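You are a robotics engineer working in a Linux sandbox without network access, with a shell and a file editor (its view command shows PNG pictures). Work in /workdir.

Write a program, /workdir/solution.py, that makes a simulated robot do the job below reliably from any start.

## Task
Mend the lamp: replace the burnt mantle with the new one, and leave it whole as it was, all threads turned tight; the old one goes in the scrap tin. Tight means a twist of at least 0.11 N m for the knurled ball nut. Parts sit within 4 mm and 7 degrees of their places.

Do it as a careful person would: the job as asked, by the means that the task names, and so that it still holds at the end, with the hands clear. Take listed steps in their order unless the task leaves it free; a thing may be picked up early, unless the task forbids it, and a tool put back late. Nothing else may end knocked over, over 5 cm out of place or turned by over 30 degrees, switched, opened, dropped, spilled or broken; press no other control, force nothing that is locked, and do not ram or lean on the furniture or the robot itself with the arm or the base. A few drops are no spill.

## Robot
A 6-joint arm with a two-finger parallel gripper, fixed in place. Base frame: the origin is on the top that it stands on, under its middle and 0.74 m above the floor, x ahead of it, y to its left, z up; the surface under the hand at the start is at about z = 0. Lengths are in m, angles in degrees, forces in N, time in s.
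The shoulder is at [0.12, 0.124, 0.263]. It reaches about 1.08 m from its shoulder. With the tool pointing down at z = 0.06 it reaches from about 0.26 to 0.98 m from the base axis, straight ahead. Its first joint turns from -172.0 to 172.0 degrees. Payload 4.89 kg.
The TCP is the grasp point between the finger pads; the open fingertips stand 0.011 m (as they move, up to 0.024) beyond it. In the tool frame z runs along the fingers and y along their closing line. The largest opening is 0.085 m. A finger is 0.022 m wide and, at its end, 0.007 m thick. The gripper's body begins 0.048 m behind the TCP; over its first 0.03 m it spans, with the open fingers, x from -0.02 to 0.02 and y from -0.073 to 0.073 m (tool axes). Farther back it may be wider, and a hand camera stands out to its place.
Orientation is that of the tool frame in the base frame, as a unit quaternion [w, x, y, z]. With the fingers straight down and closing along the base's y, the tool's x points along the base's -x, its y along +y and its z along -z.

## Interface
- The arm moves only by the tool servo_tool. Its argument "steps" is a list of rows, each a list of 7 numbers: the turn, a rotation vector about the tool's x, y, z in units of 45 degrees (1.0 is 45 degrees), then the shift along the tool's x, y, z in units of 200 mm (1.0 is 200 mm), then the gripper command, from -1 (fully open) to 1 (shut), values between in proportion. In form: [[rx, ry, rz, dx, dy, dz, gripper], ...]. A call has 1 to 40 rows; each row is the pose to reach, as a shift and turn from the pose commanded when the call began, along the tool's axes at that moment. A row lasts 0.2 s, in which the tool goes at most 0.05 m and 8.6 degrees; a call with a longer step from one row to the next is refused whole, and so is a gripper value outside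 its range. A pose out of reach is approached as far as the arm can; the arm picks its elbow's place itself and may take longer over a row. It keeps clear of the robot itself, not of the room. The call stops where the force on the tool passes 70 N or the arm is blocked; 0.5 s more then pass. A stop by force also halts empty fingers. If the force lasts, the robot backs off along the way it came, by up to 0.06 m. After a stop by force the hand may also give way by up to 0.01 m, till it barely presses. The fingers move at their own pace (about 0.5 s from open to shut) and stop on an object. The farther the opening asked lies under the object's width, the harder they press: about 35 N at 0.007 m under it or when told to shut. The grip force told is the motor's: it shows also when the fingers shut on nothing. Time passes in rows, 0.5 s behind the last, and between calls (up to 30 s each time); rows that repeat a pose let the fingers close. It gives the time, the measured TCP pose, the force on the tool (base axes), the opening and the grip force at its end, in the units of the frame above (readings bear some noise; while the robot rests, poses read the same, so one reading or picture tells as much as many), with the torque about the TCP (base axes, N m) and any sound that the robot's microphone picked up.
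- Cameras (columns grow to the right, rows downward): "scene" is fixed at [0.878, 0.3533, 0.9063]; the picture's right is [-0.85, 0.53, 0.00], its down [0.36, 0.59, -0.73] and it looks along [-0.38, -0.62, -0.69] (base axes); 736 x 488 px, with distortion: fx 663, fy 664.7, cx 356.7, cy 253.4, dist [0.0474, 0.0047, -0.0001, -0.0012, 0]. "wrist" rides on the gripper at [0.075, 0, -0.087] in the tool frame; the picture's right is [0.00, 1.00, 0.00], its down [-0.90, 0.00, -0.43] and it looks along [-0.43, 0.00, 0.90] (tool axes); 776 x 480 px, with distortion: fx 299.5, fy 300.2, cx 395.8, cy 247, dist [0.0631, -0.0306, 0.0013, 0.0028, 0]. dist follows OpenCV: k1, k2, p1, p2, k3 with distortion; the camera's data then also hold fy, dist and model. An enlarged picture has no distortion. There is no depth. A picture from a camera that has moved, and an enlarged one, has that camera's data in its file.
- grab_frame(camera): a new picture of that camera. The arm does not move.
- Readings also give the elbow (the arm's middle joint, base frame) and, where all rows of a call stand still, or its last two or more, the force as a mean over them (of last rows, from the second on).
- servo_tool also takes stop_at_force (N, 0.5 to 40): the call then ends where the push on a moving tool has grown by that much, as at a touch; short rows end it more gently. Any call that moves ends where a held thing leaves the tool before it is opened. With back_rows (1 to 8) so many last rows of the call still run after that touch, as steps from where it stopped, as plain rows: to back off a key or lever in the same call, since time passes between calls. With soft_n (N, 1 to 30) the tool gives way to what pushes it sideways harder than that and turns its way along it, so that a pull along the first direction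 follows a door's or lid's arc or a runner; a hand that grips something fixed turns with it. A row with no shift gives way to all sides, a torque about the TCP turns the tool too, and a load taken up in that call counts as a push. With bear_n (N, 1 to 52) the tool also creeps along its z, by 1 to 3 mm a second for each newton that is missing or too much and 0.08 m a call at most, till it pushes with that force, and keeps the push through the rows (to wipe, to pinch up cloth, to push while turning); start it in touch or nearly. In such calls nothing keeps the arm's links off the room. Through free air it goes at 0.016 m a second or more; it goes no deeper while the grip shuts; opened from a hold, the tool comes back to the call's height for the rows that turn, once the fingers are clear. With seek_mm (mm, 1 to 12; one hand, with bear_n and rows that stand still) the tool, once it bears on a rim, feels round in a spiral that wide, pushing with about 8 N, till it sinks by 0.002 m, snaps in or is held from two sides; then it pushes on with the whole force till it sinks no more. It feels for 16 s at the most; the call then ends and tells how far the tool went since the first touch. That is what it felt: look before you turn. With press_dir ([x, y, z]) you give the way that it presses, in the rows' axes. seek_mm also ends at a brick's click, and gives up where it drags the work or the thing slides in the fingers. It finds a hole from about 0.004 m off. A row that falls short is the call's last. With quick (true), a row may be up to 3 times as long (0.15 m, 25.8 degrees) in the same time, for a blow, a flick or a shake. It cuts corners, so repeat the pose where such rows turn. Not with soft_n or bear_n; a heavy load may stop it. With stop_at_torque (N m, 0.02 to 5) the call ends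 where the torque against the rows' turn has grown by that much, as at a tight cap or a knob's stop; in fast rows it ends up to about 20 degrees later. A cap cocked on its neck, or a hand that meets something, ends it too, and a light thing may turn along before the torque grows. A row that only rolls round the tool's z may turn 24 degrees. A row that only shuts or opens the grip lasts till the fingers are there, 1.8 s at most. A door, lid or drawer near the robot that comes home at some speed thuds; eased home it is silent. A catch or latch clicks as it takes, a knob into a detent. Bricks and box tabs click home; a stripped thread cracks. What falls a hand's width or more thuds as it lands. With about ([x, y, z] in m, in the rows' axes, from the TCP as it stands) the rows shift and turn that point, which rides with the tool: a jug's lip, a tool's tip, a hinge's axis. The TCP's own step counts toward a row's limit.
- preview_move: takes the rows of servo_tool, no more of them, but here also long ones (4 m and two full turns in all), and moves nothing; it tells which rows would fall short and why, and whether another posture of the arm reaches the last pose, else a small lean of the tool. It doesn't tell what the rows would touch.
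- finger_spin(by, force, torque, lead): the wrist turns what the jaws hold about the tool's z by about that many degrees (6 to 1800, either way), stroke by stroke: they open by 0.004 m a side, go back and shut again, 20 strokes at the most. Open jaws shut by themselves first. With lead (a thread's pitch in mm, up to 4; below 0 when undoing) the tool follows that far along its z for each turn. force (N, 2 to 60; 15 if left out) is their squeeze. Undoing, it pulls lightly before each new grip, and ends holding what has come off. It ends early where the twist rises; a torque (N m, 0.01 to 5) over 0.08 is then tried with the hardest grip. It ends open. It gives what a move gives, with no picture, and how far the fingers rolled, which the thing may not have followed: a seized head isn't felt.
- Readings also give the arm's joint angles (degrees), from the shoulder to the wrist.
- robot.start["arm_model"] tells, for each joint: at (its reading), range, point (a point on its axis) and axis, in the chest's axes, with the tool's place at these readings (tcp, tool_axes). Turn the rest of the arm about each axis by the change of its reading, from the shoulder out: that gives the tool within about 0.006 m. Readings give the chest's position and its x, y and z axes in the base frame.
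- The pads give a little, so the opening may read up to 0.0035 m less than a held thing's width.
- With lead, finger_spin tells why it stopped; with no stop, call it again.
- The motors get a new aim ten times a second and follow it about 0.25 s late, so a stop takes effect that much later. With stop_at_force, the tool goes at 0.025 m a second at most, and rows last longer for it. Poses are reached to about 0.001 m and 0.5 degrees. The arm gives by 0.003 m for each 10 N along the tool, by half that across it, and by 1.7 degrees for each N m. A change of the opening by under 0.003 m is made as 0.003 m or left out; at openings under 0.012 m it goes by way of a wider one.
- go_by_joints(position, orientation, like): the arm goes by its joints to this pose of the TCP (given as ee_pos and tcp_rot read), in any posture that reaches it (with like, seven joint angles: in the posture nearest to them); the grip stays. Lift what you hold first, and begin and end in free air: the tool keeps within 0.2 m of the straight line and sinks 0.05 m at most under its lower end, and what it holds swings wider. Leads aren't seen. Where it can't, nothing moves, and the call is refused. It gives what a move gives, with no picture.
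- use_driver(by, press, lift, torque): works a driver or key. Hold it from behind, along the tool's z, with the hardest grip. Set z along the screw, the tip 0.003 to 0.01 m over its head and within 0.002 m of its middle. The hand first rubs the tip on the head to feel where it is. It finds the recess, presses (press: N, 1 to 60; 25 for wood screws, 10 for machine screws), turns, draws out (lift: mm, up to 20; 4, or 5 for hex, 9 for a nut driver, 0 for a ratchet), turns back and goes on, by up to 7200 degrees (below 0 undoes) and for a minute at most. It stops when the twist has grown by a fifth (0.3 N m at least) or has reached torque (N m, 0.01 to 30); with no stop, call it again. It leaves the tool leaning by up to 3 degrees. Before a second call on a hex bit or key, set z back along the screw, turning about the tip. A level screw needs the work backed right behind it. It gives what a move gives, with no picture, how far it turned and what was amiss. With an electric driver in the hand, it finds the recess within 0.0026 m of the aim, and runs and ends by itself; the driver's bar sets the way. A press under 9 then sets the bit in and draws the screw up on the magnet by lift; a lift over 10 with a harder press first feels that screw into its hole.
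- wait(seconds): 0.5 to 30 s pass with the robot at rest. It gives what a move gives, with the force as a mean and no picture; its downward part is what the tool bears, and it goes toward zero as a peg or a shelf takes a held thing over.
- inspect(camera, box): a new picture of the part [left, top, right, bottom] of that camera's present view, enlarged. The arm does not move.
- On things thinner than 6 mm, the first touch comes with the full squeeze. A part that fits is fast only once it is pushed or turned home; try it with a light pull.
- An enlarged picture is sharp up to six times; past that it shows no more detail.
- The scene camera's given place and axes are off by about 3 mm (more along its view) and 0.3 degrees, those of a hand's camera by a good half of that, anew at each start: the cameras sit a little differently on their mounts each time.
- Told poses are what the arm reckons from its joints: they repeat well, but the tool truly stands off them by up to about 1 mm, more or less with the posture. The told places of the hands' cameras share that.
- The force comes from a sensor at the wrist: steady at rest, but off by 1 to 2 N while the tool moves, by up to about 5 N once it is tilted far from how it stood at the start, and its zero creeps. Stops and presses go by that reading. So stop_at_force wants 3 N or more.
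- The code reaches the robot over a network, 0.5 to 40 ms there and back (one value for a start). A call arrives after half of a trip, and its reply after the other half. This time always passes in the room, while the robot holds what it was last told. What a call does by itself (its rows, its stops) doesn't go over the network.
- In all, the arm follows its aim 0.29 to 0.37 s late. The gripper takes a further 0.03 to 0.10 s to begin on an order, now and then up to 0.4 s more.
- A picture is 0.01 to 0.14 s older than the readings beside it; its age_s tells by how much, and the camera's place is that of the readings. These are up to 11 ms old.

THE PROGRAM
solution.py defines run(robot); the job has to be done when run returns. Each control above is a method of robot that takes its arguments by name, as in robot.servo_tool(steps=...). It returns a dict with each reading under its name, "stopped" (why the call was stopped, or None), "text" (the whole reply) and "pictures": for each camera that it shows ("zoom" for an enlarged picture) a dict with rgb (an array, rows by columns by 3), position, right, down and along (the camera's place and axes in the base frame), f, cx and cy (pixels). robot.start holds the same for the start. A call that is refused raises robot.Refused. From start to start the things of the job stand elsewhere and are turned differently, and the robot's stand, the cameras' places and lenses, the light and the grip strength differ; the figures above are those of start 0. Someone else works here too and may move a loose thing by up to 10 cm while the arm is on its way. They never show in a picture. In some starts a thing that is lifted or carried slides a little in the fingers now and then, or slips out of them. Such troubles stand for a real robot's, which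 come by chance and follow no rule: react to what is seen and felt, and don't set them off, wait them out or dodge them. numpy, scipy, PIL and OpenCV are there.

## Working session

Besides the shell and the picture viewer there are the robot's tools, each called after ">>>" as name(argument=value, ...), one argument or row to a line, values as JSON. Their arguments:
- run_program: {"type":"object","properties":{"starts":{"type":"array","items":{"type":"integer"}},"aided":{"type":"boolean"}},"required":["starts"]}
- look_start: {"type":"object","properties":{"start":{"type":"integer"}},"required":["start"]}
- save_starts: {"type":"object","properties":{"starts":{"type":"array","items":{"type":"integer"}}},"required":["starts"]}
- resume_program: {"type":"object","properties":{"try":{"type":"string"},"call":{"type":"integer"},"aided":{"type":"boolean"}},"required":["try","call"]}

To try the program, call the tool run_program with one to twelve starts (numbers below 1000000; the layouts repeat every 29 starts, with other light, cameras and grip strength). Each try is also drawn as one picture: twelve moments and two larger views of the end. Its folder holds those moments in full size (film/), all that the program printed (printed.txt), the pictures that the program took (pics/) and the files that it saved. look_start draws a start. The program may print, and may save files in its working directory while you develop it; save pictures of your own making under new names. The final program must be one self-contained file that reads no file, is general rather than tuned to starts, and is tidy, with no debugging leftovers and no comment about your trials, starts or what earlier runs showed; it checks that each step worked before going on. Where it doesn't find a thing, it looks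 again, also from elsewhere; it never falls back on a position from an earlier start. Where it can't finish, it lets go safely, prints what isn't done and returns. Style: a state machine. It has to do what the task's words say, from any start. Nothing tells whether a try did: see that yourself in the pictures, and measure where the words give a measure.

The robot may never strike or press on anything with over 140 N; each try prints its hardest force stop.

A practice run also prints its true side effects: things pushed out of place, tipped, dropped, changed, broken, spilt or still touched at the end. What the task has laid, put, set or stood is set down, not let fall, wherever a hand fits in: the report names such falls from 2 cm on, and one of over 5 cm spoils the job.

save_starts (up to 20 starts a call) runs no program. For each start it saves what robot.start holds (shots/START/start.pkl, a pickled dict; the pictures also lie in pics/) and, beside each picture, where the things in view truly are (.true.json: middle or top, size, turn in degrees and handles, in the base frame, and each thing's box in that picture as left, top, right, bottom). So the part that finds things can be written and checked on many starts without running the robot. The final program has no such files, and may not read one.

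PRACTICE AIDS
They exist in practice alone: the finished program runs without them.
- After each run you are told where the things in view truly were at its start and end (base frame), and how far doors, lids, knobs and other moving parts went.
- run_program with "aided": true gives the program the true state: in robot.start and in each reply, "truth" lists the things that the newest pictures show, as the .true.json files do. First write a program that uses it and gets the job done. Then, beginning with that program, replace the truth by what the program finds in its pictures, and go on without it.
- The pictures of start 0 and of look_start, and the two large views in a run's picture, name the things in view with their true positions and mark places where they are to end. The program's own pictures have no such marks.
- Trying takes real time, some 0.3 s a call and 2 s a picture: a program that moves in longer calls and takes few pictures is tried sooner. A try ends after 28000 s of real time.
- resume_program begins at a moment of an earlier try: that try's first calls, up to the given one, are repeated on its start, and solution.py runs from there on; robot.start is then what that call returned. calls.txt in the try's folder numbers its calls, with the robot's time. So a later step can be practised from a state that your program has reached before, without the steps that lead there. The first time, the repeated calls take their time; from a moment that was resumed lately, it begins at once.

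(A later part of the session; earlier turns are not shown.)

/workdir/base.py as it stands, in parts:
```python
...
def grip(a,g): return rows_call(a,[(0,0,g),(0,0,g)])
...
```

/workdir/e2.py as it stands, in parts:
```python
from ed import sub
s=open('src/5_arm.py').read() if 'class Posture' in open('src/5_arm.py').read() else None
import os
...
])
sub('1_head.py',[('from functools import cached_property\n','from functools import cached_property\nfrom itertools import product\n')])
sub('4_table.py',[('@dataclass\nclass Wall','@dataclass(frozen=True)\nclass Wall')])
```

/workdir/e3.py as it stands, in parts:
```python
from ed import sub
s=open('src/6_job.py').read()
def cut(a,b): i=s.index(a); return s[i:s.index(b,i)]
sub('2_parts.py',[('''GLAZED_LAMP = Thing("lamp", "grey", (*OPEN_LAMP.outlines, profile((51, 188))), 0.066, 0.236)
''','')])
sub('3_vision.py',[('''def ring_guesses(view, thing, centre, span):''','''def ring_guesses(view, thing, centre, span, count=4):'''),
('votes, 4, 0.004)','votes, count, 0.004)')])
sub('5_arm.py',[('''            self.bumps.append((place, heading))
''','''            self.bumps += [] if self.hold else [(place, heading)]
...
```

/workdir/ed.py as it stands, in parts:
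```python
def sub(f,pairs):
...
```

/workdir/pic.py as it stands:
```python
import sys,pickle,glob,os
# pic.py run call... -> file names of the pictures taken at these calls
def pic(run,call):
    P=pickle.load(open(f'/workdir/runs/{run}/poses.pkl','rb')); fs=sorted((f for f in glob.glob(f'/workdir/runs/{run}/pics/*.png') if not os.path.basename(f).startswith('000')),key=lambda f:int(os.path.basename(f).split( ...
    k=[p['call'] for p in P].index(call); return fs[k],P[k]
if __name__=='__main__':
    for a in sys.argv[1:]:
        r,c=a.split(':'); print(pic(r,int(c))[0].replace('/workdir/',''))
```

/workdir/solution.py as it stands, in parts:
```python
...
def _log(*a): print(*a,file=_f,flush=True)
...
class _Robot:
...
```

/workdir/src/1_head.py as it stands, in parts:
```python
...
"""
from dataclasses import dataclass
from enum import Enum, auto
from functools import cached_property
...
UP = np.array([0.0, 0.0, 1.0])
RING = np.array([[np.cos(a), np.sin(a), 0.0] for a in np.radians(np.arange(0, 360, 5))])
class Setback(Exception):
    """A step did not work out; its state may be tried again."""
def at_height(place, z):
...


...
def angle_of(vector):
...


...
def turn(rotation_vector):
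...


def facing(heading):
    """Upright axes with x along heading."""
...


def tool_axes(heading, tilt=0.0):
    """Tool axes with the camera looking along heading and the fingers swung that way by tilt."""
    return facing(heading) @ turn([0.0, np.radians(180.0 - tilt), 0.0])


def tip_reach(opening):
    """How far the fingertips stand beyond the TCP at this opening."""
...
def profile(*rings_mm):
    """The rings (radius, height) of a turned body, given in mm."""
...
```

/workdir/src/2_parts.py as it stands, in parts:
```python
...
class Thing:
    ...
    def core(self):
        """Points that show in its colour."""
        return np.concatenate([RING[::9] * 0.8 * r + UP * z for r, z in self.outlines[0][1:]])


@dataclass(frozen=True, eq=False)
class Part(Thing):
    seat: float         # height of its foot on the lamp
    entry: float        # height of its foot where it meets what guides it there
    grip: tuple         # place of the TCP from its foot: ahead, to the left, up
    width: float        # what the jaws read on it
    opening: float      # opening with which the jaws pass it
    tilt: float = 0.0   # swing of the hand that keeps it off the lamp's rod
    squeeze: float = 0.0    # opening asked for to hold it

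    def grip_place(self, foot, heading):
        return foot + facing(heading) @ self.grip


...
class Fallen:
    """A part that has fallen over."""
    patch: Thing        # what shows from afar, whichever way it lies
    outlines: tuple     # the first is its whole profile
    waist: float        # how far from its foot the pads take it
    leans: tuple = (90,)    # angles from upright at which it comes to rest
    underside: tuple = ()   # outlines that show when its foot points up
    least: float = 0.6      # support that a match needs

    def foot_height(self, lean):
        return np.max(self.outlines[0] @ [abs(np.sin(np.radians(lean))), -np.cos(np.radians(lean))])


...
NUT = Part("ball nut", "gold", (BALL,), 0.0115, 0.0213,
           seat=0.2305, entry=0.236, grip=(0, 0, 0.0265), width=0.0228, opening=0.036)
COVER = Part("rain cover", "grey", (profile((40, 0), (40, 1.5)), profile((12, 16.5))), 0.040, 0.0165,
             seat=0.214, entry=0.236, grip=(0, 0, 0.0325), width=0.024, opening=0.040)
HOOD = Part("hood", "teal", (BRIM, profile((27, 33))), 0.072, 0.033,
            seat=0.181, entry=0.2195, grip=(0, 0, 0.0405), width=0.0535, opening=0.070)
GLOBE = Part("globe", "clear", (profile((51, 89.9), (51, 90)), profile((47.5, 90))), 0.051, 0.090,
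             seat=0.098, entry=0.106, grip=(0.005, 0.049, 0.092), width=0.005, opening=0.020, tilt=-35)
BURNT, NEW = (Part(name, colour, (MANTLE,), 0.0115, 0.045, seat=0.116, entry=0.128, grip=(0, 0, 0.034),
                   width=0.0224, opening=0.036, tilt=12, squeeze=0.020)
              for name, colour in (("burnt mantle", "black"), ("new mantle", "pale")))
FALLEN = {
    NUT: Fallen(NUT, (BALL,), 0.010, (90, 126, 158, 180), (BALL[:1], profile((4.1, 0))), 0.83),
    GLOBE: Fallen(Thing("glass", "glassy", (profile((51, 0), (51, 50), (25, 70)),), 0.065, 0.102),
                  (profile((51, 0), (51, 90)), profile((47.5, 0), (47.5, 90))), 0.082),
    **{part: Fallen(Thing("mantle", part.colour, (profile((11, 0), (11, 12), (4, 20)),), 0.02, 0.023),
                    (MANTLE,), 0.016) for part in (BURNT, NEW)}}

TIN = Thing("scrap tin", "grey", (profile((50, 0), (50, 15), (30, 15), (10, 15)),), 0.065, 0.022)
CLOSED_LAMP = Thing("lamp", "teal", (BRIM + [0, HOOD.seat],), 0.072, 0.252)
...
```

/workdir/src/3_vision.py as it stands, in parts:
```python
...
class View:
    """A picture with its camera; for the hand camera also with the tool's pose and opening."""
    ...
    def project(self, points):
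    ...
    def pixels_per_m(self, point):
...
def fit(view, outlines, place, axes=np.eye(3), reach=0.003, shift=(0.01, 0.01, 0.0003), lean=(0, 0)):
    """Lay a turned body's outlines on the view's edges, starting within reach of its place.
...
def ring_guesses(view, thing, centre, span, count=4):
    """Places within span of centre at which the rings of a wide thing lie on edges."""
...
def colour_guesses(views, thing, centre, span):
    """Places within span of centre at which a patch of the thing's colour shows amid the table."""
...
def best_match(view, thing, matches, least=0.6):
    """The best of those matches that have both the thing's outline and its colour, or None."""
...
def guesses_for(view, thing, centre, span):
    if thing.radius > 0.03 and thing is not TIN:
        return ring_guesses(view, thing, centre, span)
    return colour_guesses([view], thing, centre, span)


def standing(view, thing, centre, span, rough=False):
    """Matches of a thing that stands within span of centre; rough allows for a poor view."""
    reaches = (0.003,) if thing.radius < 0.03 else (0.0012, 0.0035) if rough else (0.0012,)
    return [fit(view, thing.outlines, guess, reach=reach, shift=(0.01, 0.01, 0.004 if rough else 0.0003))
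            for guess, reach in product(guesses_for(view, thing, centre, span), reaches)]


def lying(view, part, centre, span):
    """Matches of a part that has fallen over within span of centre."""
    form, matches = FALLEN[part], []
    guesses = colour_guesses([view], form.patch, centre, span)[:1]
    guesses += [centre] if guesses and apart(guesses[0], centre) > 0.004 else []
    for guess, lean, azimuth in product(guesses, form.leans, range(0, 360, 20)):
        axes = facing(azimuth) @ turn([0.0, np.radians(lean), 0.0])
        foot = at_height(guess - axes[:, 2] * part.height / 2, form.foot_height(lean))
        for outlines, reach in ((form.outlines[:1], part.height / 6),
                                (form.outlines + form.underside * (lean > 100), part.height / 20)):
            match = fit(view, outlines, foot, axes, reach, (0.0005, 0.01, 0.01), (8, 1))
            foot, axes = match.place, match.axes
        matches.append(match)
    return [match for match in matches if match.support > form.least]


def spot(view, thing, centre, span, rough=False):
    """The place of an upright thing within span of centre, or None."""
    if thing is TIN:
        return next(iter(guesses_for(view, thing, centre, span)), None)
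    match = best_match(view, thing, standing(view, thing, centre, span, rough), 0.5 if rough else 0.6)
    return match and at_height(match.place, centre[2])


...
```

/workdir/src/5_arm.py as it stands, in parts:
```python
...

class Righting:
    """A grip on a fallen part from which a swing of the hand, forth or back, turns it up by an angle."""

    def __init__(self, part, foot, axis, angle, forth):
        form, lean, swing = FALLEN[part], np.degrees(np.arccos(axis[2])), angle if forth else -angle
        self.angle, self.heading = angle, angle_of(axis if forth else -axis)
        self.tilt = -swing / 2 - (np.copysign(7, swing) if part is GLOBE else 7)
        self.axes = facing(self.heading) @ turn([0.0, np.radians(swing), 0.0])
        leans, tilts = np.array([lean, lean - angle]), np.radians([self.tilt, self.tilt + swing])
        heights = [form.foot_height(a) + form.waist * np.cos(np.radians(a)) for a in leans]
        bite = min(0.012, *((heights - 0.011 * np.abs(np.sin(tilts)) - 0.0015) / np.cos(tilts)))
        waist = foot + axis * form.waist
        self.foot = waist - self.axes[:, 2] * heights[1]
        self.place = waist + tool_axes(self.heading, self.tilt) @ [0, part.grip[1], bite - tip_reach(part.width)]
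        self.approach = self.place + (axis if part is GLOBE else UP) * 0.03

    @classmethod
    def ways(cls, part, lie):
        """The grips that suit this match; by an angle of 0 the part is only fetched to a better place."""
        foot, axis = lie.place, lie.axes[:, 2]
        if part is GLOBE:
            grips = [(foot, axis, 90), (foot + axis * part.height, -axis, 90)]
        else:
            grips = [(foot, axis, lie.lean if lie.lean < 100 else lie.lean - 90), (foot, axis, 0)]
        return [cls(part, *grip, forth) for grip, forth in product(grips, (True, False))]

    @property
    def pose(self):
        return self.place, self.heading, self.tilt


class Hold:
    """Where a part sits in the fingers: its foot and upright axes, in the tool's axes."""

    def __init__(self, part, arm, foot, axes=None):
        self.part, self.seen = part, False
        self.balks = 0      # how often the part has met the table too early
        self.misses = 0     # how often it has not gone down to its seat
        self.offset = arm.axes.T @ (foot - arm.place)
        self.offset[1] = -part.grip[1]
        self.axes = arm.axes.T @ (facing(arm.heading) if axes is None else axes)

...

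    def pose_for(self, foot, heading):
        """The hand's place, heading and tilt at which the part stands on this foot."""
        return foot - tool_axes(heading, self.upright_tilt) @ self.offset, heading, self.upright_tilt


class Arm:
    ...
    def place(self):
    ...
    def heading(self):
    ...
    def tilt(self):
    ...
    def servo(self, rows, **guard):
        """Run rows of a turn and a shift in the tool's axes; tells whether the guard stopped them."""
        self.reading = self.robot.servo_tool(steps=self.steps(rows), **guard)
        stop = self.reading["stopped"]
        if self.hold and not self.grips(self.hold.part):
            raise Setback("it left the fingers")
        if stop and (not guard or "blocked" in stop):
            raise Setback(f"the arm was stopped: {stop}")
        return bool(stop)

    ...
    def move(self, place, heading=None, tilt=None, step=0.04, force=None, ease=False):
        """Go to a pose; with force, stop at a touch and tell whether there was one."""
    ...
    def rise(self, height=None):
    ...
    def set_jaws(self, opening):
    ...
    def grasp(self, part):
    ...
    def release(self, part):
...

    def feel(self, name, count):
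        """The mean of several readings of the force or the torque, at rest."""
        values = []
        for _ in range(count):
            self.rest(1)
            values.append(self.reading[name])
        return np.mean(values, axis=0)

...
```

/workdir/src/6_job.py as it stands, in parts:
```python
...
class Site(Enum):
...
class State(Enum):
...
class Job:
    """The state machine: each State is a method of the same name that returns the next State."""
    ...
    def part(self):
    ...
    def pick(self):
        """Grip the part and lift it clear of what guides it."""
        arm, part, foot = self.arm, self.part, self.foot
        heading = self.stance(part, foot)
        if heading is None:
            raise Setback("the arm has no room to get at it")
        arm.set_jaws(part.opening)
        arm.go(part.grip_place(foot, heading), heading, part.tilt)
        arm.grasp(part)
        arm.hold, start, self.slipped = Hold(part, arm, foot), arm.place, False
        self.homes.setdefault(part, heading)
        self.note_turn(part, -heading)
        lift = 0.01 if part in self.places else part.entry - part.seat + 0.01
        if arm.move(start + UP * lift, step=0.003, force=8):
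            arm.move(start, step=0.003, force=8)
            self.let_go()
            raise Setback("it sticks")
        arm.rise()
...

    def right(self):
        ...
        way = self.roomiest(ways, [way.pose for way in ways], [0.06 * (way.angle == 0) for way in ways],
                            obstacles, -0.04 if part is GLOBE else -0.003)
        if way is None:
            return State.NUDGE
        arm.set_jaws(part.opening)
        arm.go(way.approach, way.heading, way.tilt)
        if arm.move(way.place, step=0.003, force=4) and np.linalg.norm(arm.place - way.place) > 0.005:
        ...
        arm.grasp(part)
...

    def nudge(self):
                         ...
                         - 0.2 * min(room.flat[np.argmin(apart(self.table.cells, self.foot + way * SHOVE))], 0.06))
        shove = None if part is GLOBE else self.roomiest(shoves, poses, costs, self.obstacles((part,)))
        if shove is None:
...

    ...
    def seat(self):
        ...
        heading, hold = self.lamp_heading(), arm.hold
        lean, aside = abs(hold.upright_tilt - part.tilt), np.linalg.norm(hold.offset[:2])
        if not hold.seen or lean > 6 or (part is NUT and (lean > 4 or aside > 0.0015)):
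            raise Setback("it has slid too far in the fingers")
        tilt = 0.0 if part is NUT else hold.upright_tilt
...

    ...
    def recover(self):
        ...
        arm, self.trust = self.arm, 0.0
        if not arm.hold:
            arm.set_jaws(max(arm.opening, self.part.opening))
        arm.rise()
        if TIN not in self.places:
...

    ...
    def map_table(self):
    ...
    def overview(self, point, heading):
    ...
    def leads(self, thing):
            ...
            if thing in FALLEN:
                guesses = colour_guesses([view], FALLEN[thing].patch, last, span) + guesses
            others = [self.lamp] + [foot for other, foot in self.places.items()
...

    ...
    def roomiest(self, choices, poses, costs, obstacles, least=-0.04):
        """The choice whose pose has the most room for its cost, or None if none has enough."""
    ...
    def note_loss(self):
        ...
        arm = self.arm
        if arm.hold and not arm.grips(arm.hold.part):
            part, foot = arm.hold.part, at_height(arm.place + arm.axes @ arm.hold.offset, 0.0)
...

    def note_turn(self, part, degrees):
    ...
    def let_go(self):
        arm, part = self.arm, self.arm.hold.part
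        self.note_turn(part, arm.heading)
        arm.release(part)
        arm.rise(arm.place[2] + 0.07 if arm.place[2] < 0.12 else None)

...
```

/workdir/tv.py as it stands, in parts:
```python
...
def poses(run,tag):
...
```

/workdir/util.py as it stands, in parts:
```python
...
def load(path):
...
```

View /tmp/m.png

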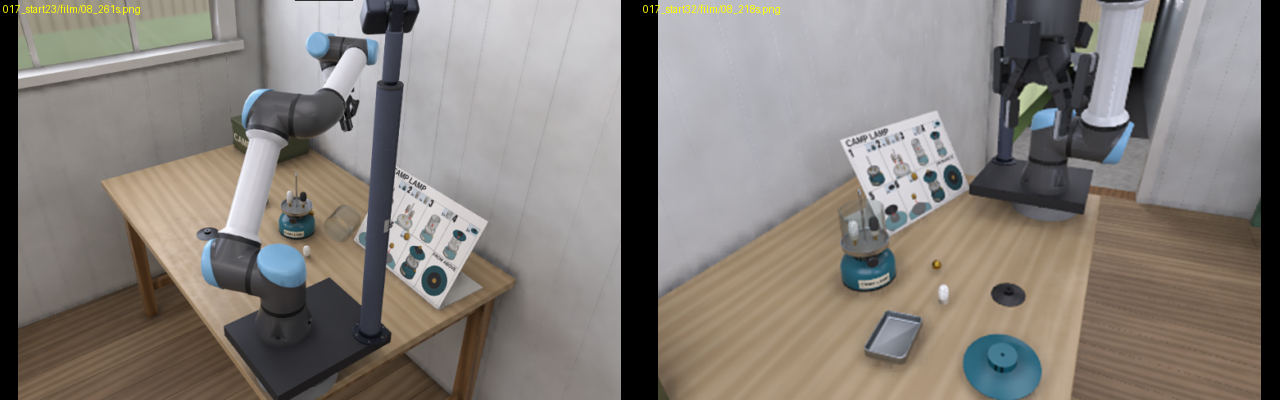

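```bash
cd /workdir; cat > t29.py <<'E'
from t10 import *
from pic import pic
P=pickle.load(open('/workdir/runs/017_start16/poses.pkl','rb'))
c=np.array([0.781,-0.370,0])
for k in (-6,-4,-2):
    f,p=pic('017_start16',P[k]['call']); v=View(load(f),p['tcp'],p['width'],p['mount'])
    m=fit(v,(profile((72,24),(72,26)),),c,reach=0.004,shift=(.01,.01,.0003)); print(f[-14:],m.support,m.place*1e3,v.pixels_per_m(c))
    rs=np.arange(36,50,0.5); 
    pts=m.place+RING[None]*rs[:,None,None]/1e3+UP*0.033
    col=cv2.remap(v.rgb,v.project(pts).astype(np.float32),None,cv2.INTER_LINEAR)
    print(' ',dict(zip(rs.tolist(),np.median(col[...,0],axis=1).astype(int).tolist())))
E
OMP_NUM_THREADS=1 python t29.py; grep -h " mount" runs/017_start16/log.txt | cut -c1-100; sed -n 341,346p runs/017_start16/calls.txt | cut -c1-120
```

```text
s/715_zoom.png 0.8921568627450981 [ 781.51 -368.78   -0.03] 1974.478612779752
  {36.0: 108, 36.5: 107, 37.0: 107, 37.5: 106, 38.0: 105, 38.5: 100, 39.0: 94, 39.5: 88, 40.0: 83, 40.5: 94, 41.0: 110, 41.5: 135, 42.0: 200, 42.5: 240, 43.0: 244, 43.5: 246, 44.0: 220, 44.5: 162, 45.0: 128, 45.5: 120, 46.0: 87, 46.5: 101, 47.0: 112, 47.5: 113, 48.0: 114, 48.5: 115, 49.0: 115, 49.5: 115}
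s/720_zoom.png 1.0 [ 782.37 -371.     -0.13] 1751.8910053705804
  {36.0: 34, 36.5: 33, 37.0: 31, 37.5: 30, 38.0: 28, 38.5: 26, 39.0: 25, 39.5: 24, 40.0: 23, 40.5: 24, 41.0: 33, 41.5: 61, 42.0: 101, 42.5: 127, 43.0: 135, 43.5: 133, 44.0: 118, 44.5: 87, 45.0: 55, 45.5: 36, 46.0: 30, 46.5: 30, 47.0: 30, 47.5: 30, 48.0: 31, 48.5: 32, 49.0: 33, 49.5: 34}
s/724_zoom.png 0.225 [ 781.09 -369.34    0.01] 2136.6374768024193
  {36.0: 40, 36.5: 40, 37.0: 40, 37.5: 40, 38.0: 40, 38.5: 39, 39.0: 40, 39.5: 39, 40.0: 38, 40.5: 39, 41.0: 39, 41.5: 35, 42.0: 36, 42.5: 34, 43.0: 38, 43.5: 37, 44.0: 38, 44.5: 38, 45.0: 38, 45.5: 38, 46.0: 40, 46.5: 41, 47.0: 53, 47.5: 49, 48.0: 45, 48.5: 44, 49.0: 43, 49.5: 43}
 mount [-1.5, 0.7, 0.6] [-0.27, -0.11, -0.61] lamp [594.3, -232.5, 0.0] ('T', [0.593, -0.232, 0.118]
341 652.2 s servo_tool
342 653.6 s servo_tool
343 655.1 s servo_tool
344 656.3 s servo_tool
345 657.4 s servo_tool
346 657.4 s inspect
```

```bash
cd /workdir; rm -rf src_016; cp -r src src_016; python - <<'E'
from ed import sub
sub('1_head.py',[("from dataclasses import dataclass\n","from dataclasses import dataclass, replace\n"),
('''def tool_axes(heading, tilt=0.0):
    """Tool axes with the camera looking along heading and the fingers swung that way by tilt."""
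    return facing(heading) @ turn([0.0, np.radians(180.0 - tilt), 0.0])
''','''def leaning(heading, lean):
    """Axes whose z leans from upright towards heading."""
    return facing(heading) @ turn([0.0, np.radians(lean), 0.0])


def tool_axes(heading, tilt=0.0):
    """Tool axes with the camera looking along heading and the fingers swung that way by tilt."""
    return leaning(heading, 180.0 - tilt)
''')])
sub('2_parts.py',[('''        return np.concatenate([RING[::9] * 0.8 * r + UP * z for r, z in self.outlines[0][1:]])

''','''        return np.concatenate([RING[::9] * 0.8 * r + UP * z for r, z in self.outlines[0][1:]])

    @property
    def small(self):
        return self.radius < 0.03


class Patch(Thing):
    """A thing that is found by its colour alone."""

'''),
('''    def grip_place(self, foot, heading):''','''    @property
    def bite(self):
        """How far the fingertips reach down over it."""
        return self.height + tip_reach(self.width) - self.grip[2]

    def grip_place(self, foot, heading):'''),
('''    least: float = 0.6      # support that a match needs
''','''    least: float = 0.6      # support that a match needs
    jaws: Part = None       # how it is gripped, if not as when it stands
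'''),
('''    GLOBE: Fallen(Thing("glass",''','''    HOOD: Fallen(Thing("hood", "teal", (profile((72, 24), (72, 26)), profile((44.5, 33))), 0.072, 0.033),
                 (profile((44.5, 0), (72, 7), (72, 9), (27, 33)),), -0.010, (180,), (profile((44.5, 0)),),
                 jaws=replace(HOOD, grip=(0, 0.043, 0), width=0.005, opening=0.020)),
    GLOBE: Fallen(Patch("glass",'''),
('Fallen(Thing("mantle"','Fallen(Patch("mantle"'),
('TIN = Thing(','TIN = Patch(')])
sub('3_vision.py',[('''    if thing.radius > 0.03 and thing is not TIN:
        return ring_guesses(view, thing, centre, span)
    return colour_guesses([view], thing, centre, span)
''','''    if thing.small or isinstance(thing, Patch):
        return colour_guesses([view], thing, centre, span)
    return ring_guesses(view, thing, centre, span)
'''),
("(0.003,) if thing.radius < 0.03 else","(0.003,) if thing.small else"),
('''    guesses = colour_guesses([view], form.patch, centre, span)[:1]
''','''    guesses = guesses_for(view, form.patch, centre, span)[:1]
'''),
('''    for guess, lean, azimuth in product(guesses, form.leans, range(0, 360, 20)):
        axes = facing(azimuth) @ turn([0.0, np.radians(lean), 0.0])
        foot = at_height(guess - axes[:, 2] * part.height / 2, form.foot_height(lean))
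''','''    poses = [(azimuth, lean) for lean in form.leans for azimuth in range(0, 360, 20 if lean < 180 else 360)]
    for guess, (azimuth, lean) in product(guesses, poses):
        axes = leaning(azimuth, lean)
        foot = at_height(guess - axes[:, 2] * part.height / 2, form.foot_height(lean))
        shift, swing = np.where(np.abs(axes[2]) > 0.8, 0.0005, 0.01), (8 if lean < 180 else 1, 1)
'''),
("reach, (0.0005, 0.01, 0.01), (8, 1))","reach, shift, swing)"),
("    if thing is TIN:\n        return next(","    if isinstance(thing, Patch):\n        return next(")])
s=open('src/5_arm.py').read()
a=s.index('class Righting:'); b=s.index('class Hold:')
s=s[:a]+'''class Righting:
    """A grip on a fallen part from which a swing of the hand, forth or back, turns it up by an angle."""

    def __init__(self, part, foot, azimuth, lean, angle, forth):
        form, axis, swing = FALLEN[part], leaning(azimuth, lean)[:, 2], angle if forth else -angle
        self.jaws, self.angle = form.jaws or part, angle
        self.heading = azimuth if forth else azimuth + 180
        self.tilt = -swing / 2 - (np.copysign(7, swing) if part is GLOBE else 7)
        self.axes = leaning(self.heading, swing)
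        leans, tilts = np.array([lean, lean - angle]), np.radians([self.tilt, self.tilt + swing])
        heights = [form.foot_height(a) + form.waist * np.cos(np.radians(a)) for a in leans]
        bite = min(0.012, *((heights - 0.011 * np.abs(np.sin(tilts)) - 0.0015) / np.cos(tilts)))
        waist, reach = foot + axis * form.waist, tip_reach(self.jaws.width)
        self.foot = waist - self.axes[:, 2] * heights[1]
        self.place = waist + tool_axes(self.heading, self.tilt) @ [0, self.jaws.grip[1], bite - reach]
        self.approach = self.place + (axis if part is GLOBE else UP) * 0.03

    @property
    def pose(self):
        return self.place, self.heading, self.tilt

    @classmethod
    def ways(cls, part, lie):
        """The grips that suit this match.

        By an angle of 0 the part is only fetched to a better place. The hood is turned just past
        the point from which it tips over to upright.
        """
        foot, axis, lean = lie.place, lie.axes[:, 2], lie.lean
        if part is GLOBE:
            grips = [(foot, angle_of(axis), 90, 90), (foot + axis * part.height, angle_of(-axis), 90, 90)]
        else:
            azimuths = range(0, 360, 30) if lean > 170 else [angle_of(axis)]
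            angles = [110] if part is HOOD else [lean if lean < 100 else lean - 90, 0]
            grips = [(foot, azimuth, lean, angle) for azimuth, angle in product(azimuths, angles)]
        return [cls(part, *grip, forth) for grip, forth in product(grips, (True, False))]


'''+s[b:]
open('src/5_arm.py','w').write(s)
sub('5_arm.py',[('''    def __init__(self, part, arm, foot, axes=None):
        self.part, self.seen = part, False
''','''    def __init__(self, part, arm, foot, axes=None, jaws=None):
        self.part, self.jaws, self.seen = part, jaws or part, False
'''),
('''        self.offset[1] = -part.grip[1]
''','''        self.offset[1] = -self.jaws.grip[1]
        self.first_depth = self.offset[2]
'''),
('''    def pose_for(self, foot, heading):''','''    @property
    def is_sound(self):
        """Whether the part is seen to sit well enough in the fingers to be fitted."""
        lean, slide = abs(self.upright_tilt - self.part.tilt), self.offset[2] - self.first_depth
        if self.part is NUT and (lean > 4 or np.linalg.norm(self.offset[:2]) > 0.0015):
            return False
        return self.seen and lean <= 6 and slide < 0.4 * self.part.bite

    def pose_for(self, foot, heading):'''),
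("not self.grips(self.hold.part)","not self.grips(self.hold.jaws)"),
('''    def feel(self, name, count):''','''    def loosen(self, part):
        if self.opening <= part.squeeze:
            self.set_jaws(part.opening)

    def feel(self, name, count):''')])
sub('6_job.py',[('''                            obstacles, -0.04 if part is GLOBE else -0.003)
        if way is None:
            return State.NUDGE
        arm.set_jaws(part.opening)
''','''                            obstacles, -0.003 if part.small else -0.04)
        if way is None and part.small:
            return State.NUDGE
        if way is None:
            raise Setback("the arm has no room to get at it")
        arm.set_jaws(way.jaws.opening)
'''),
('''        arm.grasp(part)
        arm.hold = Hold(part, arm, way.foot, way.axes)
''','''        arm.grasp(way.jaws)
        arm.hold = Hold(part, arm, way.foot, way.axes, way.jaws)
'''),
("shove = None if part is GLOBE else self.roomiest(","shove = self.roomiest("),
('''        lean, aside = abs(hold.upright_tilt - part.tilt), np.linalg.norm(hold.offset[:2])
        if not hold.seen or lean > 6 or (part is NUT and (lean > 4 or aside > 0.0015)):
''','''        if not hold.is_sound:
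'''),
('''        if not arm.hold:
            arm.set_jaws(max(arm.opening, self.part.opening))
''','''        if not arm.hold:
            arm.loosen(self.part)
'''),
('''        arm.set_jaws(max(arm.opening, self.part.opening))
        arm.rise(0.38)''','''        arm.loosen(self.part)
        arm.rise(0.38)'''),
("guesses = colour_guesses([view], FALLEN[thing].patch, last, span) + guesses","guesses = guesses_for(view, FALLEN[thing].patch, last, span) + guesses"),
("not arm.grips(arm.hold.part):","not arm.grips(arm.hold.jaws):"),
('''        arm, part = self.arm, self.arm.hold.part
        self.note_turn(part, arm.heading)
        arm.release(part)
''','''        arm, hold = self.arm, self.arm.hold
        self.note_turn(hold.part, arm.heading)
        arm.release(hold.jaws)
        if hold.jaws is not hold.part:      # it leans on the fingers till they are drawn back
            arm.move(arm.place - arm.axes[:, 2] * 0.1)
''')])
E
cat > exp_flip.py <<'E'

# ---- practice only: resume with the hood lying upside down
def run(robot):
    r=_Robot(robot); j=Job(r); arm=j.arm
    arm.mount=np.concatenate([np.array([-1.5,0.7,0.6])/1e3,np.radians([-0.27,-0.11,-0.61])])
    j.lamp=np.array([0.593,-0.232,0]); j.trust=1.0; j.peg=np.array([-0.0245,-0.001,0]); arm.opening=0.07
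    j.views=[j.overview(j.lamp+UP*0.15,h) for h in (70,-110)]; j.map_table()
    j.places={TIN:np.array([.811,-.233,0]),BURNT:np.array([.811,-.231,0]),COVER:np.array([.634,.047,0]),NUT:np.array([.522,-.071,0]),HOOD:np.array([.70,-.30,0])}
    j.slipped=j.upset=True; j.orders=[(HOOD,Site.LAMP)]; j.states_left=14
    j.find_lamp=lambda:State.LOCATE
    try: j.run()
    except Exception: _log(_tb.format_exc()); print(_tb.format_exc()[-700:])
E
./mk.sh dbg; cat exp_flip.py >> solution.py
cat > t30.py <<'E'
from t10 import *
from pic import pic
P=pickle.load(open('/workdir/runs/017_start16/poses.pkl','rb'))
c=np.array([0.781,-0.370,0])
for k in (-6,-4,-2,-1):
    f,p=pic('017_start16',P[k]['call']); v=View(load(f),p['tcp'],p['width'],p['mount'])
    ms=standing(v,HOOD,c+[.01,0,0],.03)+lying(v,HOOD,c+[.01,0,0],.03); m=best_match(v,HOOD,ms)
    print([(round(x.support,2),round(x.lean)) for x in ms], m and (m.place*1e3,m.lean))
    if m: lie=m
for w in Righting.ways(HOOD,lie)[:4]: print(w.pose, w.foot)
print({p.name:round(p.bite,4) for p in (NUT,COVER,HOOD,GLOBE,NEW)})
E
OMP_NUM_THREADS=1 python t30.py; OMP_NUM_THREADS=1 timeout 300 python t24.py | cut -c1-170
```

```text
1631 solution.py
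[(np.float64(0.42), 0), (np.float64(0.41), 0), (np.float64(0.35), 0), (np.float64(0.28), 0), (np.float64(0.86), 179)] (array([ 781.31, -368.9 ,   32.92]), 179.34426666294644)
[(np.float64(0.31), 0), (np.float64(0.39), 0), (np.float64(0.27), 0), (np.float64(0.31), 0), (np.float64(1.0), 180)] (array([ 782.38, -370.94,   32.78]), 179.8779571432403)
[(np.float64(0.49), 0), (np.float64(0.42), 0), (np.float64(0.45), 0), (np.float64(0.4), 0), (np.float64(0.81), 180), (np.float64(0.81), 180)] (array([ 786.76, -370.01,   33.19]), 179.5841841461909)
[(np.float64(0.47), 0), (np.float64(0.44), 0), (np.float64(0.45), 0), (np.float64(0.43), 0), (np.float64(0.81), 180), (np.float64(0.81), 180)] (array([ 786.9 , -370.24,   33.15]), 179.67304271416498)
(array([ 0.8 , -0.33,  0.05]), 0, -62.0) [ 0.73 -0.37  0.06]
(array([ 0.8 , -0.41,  0.05]), 180, 48.0) [ 0.73 -0.37  0.06]
(array([ 0.77, -0.33,  0.05]), 30, -62.0) [ 0.74 -0.4   0.06]
(array([ 0.82, -0.4 ,  0.05]), 210, 48.0) [ 0.74 -0.4   0.06]
{'ball nut': np.float64(0.0184), 'rain cover': np.float64(0.0076), 'hood': np.float64(0.0122), 'globe': np.float64(0.0219), 'new mantle': np.float64(0.0347)}
11 nut tilt 0 [(98, 0.91, 0, 0)] [] up [(98, 0.91, 0, 0)] [ 0.3  0.1 -0.4] 2.3s
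11 globe tilt 177 [(35, 0.57, 0, 0)] [] up [(35, 0.57, 0, 0)] None 0.1s
13 nut tilt 158 [(304, 0.92, 158, -80)] [(62, 0.76, 0, 0)] up [(62, 0.76, 0, 0)] [ 0.5 -0.1  0.8] 2.7s
13 globe tilt 90 [(134, 0.78, 89, 97)] [(132, 0.78, 89, -83), (132, 0.78, 89, -83)] up [(-80, 0.33, 0, 0)] [0.  0.3 0.4] 1.1s
16 nut tilt 180 [] [] up [] None 0.1s
16 globe tilt 90 [(216, 0.95, 90, 98)] [(216, 0.95, 89, -81), (216, 0.95, 89, -81)] up [(-85, 0.32, 0, 0)] [ 1.3 -0.8  0.1] 1.1s
17 nut tilt 125 [(61, 1.0, 0, 0)] [(53, 0.94, 90, -55), (53, 0.92, 89, 22)] up [(61, 1.0, 0, 0)] [-1.7 -0.7 -1.4] 2.6s
17 globe tilt 90 [(206, 0.93, 89, -40)] [(201, 0.92, 90, 139), (201, 0.92, 90, 139)] up [(-102, 0.29, 0, 0)] [-0.4 -0.6  0.7] 1.2s
18 nut tilt 0 [(60, 0.75, 0, 0)] [] up [(60, 0.75, 0, 0)] [ 0.2  0.5 -0.4] 2.7s
18 globe tilt 113 [] [] up [] None 0.1s
19 nut tilt 0 [(50, 0.71, 0, 0)] [] up [(50, 0.71, 0, 0)] [-0.2  0.  -0.4] 2.8s
19 globe tilt 90 [(216, 0.95, 90, -161)] [(216, 0.95, 89, 18), (216, 0.95, 89, 18)] up [(-118, 0.25, 0, 0)] [ 0.2 -0.   1.1] 1.1s
20 nut tilt 90 [(120, 1.0, 90, -19)] [(53, 0.72, 0, 0)] up [(53, 0.72, 0, 0)] [-1.4  0.1 -1.4] 2.8s
20 globe tilt 90 [(226, 0.97, 90, 105)] [(226, 0.97, 90, -74), (226, 0.97, 90, -74)] up [(-113, 0.26, 0, 0)] [-1.  -0.5 -0.1] 1.1s
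```

```bash
cd /workdir && ls && wc -l src/*.py && cat exp_flip.py && cat mk.sh && ls runs | tail -20
```

```text
base.py
dbg.py
e1.py
e2.py
e3.py
ed.py
exp_drop.py
exp_flip.py
exp_slip.py
lay.py
mk.sh
mont.py
mount0.npy
pic.py
pics
runs
sh.sh
shots
solution.py
src
src_012
src_013
src_016
start0
t1.py
t10.py
t11.py
t12.py
t13.py
t14.py
t15.py
t16.py
t17.py
t18.py
t19.py
t2.py
t20.py
t21.py
t22.py
t23.py
t24.py
t25.py
t26.py
t27.py
t28.py
t29.py
t3.py
t30.py
t4.py
t5.py
t6.py
t7.py
t8.py
t9.py
tv.py
util.py
   77 src/1_head.py
   94 src/2_parts.py
  321 src/3_vision.py
   77 src/4_table.py
  340 src/5_arm.py
  660 src/6_job.py
 1569 total

# ---- practice only: resume with the hood lying upside down
def run(robot):
    r=_Robot(robot); j=Job(r); arm=j.arm
    arm.mount=np.concatenate([np.array([-1.5,0.7,0.6])/1e3,np.radians([-0.27,-0.11,-0.61])])
    j.lamp=np.array([0.593,-0.232,0]); j.trust=1.0; j.peg=np.array([-0.0245,-0.001,0]); arm.opening=0.07
    j.views=[j.overview(j.lamp+UP*0.15,h) for h in (70,-110)]; j.map_table()
    j.places={TIN:np.array([.811,-.233,0]),BURNT:np.array([.811,-.231,0]),COVER:np.array([.634,.047,0]),NUT:np.array([.522,-.071,0]),HOOD:np.array([.70,-.30,0])}
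    j.slipped=j.upset=True; j.orders=[(HOOD,Site.LAMP)]; j.states_left=14
    j.find_lamp=lambda:State.LOCATE
    try: j.run()
    except Exception: _log(_tb.format_exc()); print(_tb.format_exc()[-700:])
#!/bin/bash
cd /workdir; cat src/[0-9]_*.py > solution.py; [ "$1" = dbg ] && cat dbg.py >> solution.py; python -c "
import ast;ast.parse(open('/workdir/solution.py').read())" && wc -l solution.py
016_start26
016_start27
016_start28
016_start29
016_start40
016_start41
016_start42
016_start44
016_start45
016_start46
016_start50
016_start54
017_start15
017_start16
017_start17
017_start18
017_start23
017_start24
017_start31
017_start32
```

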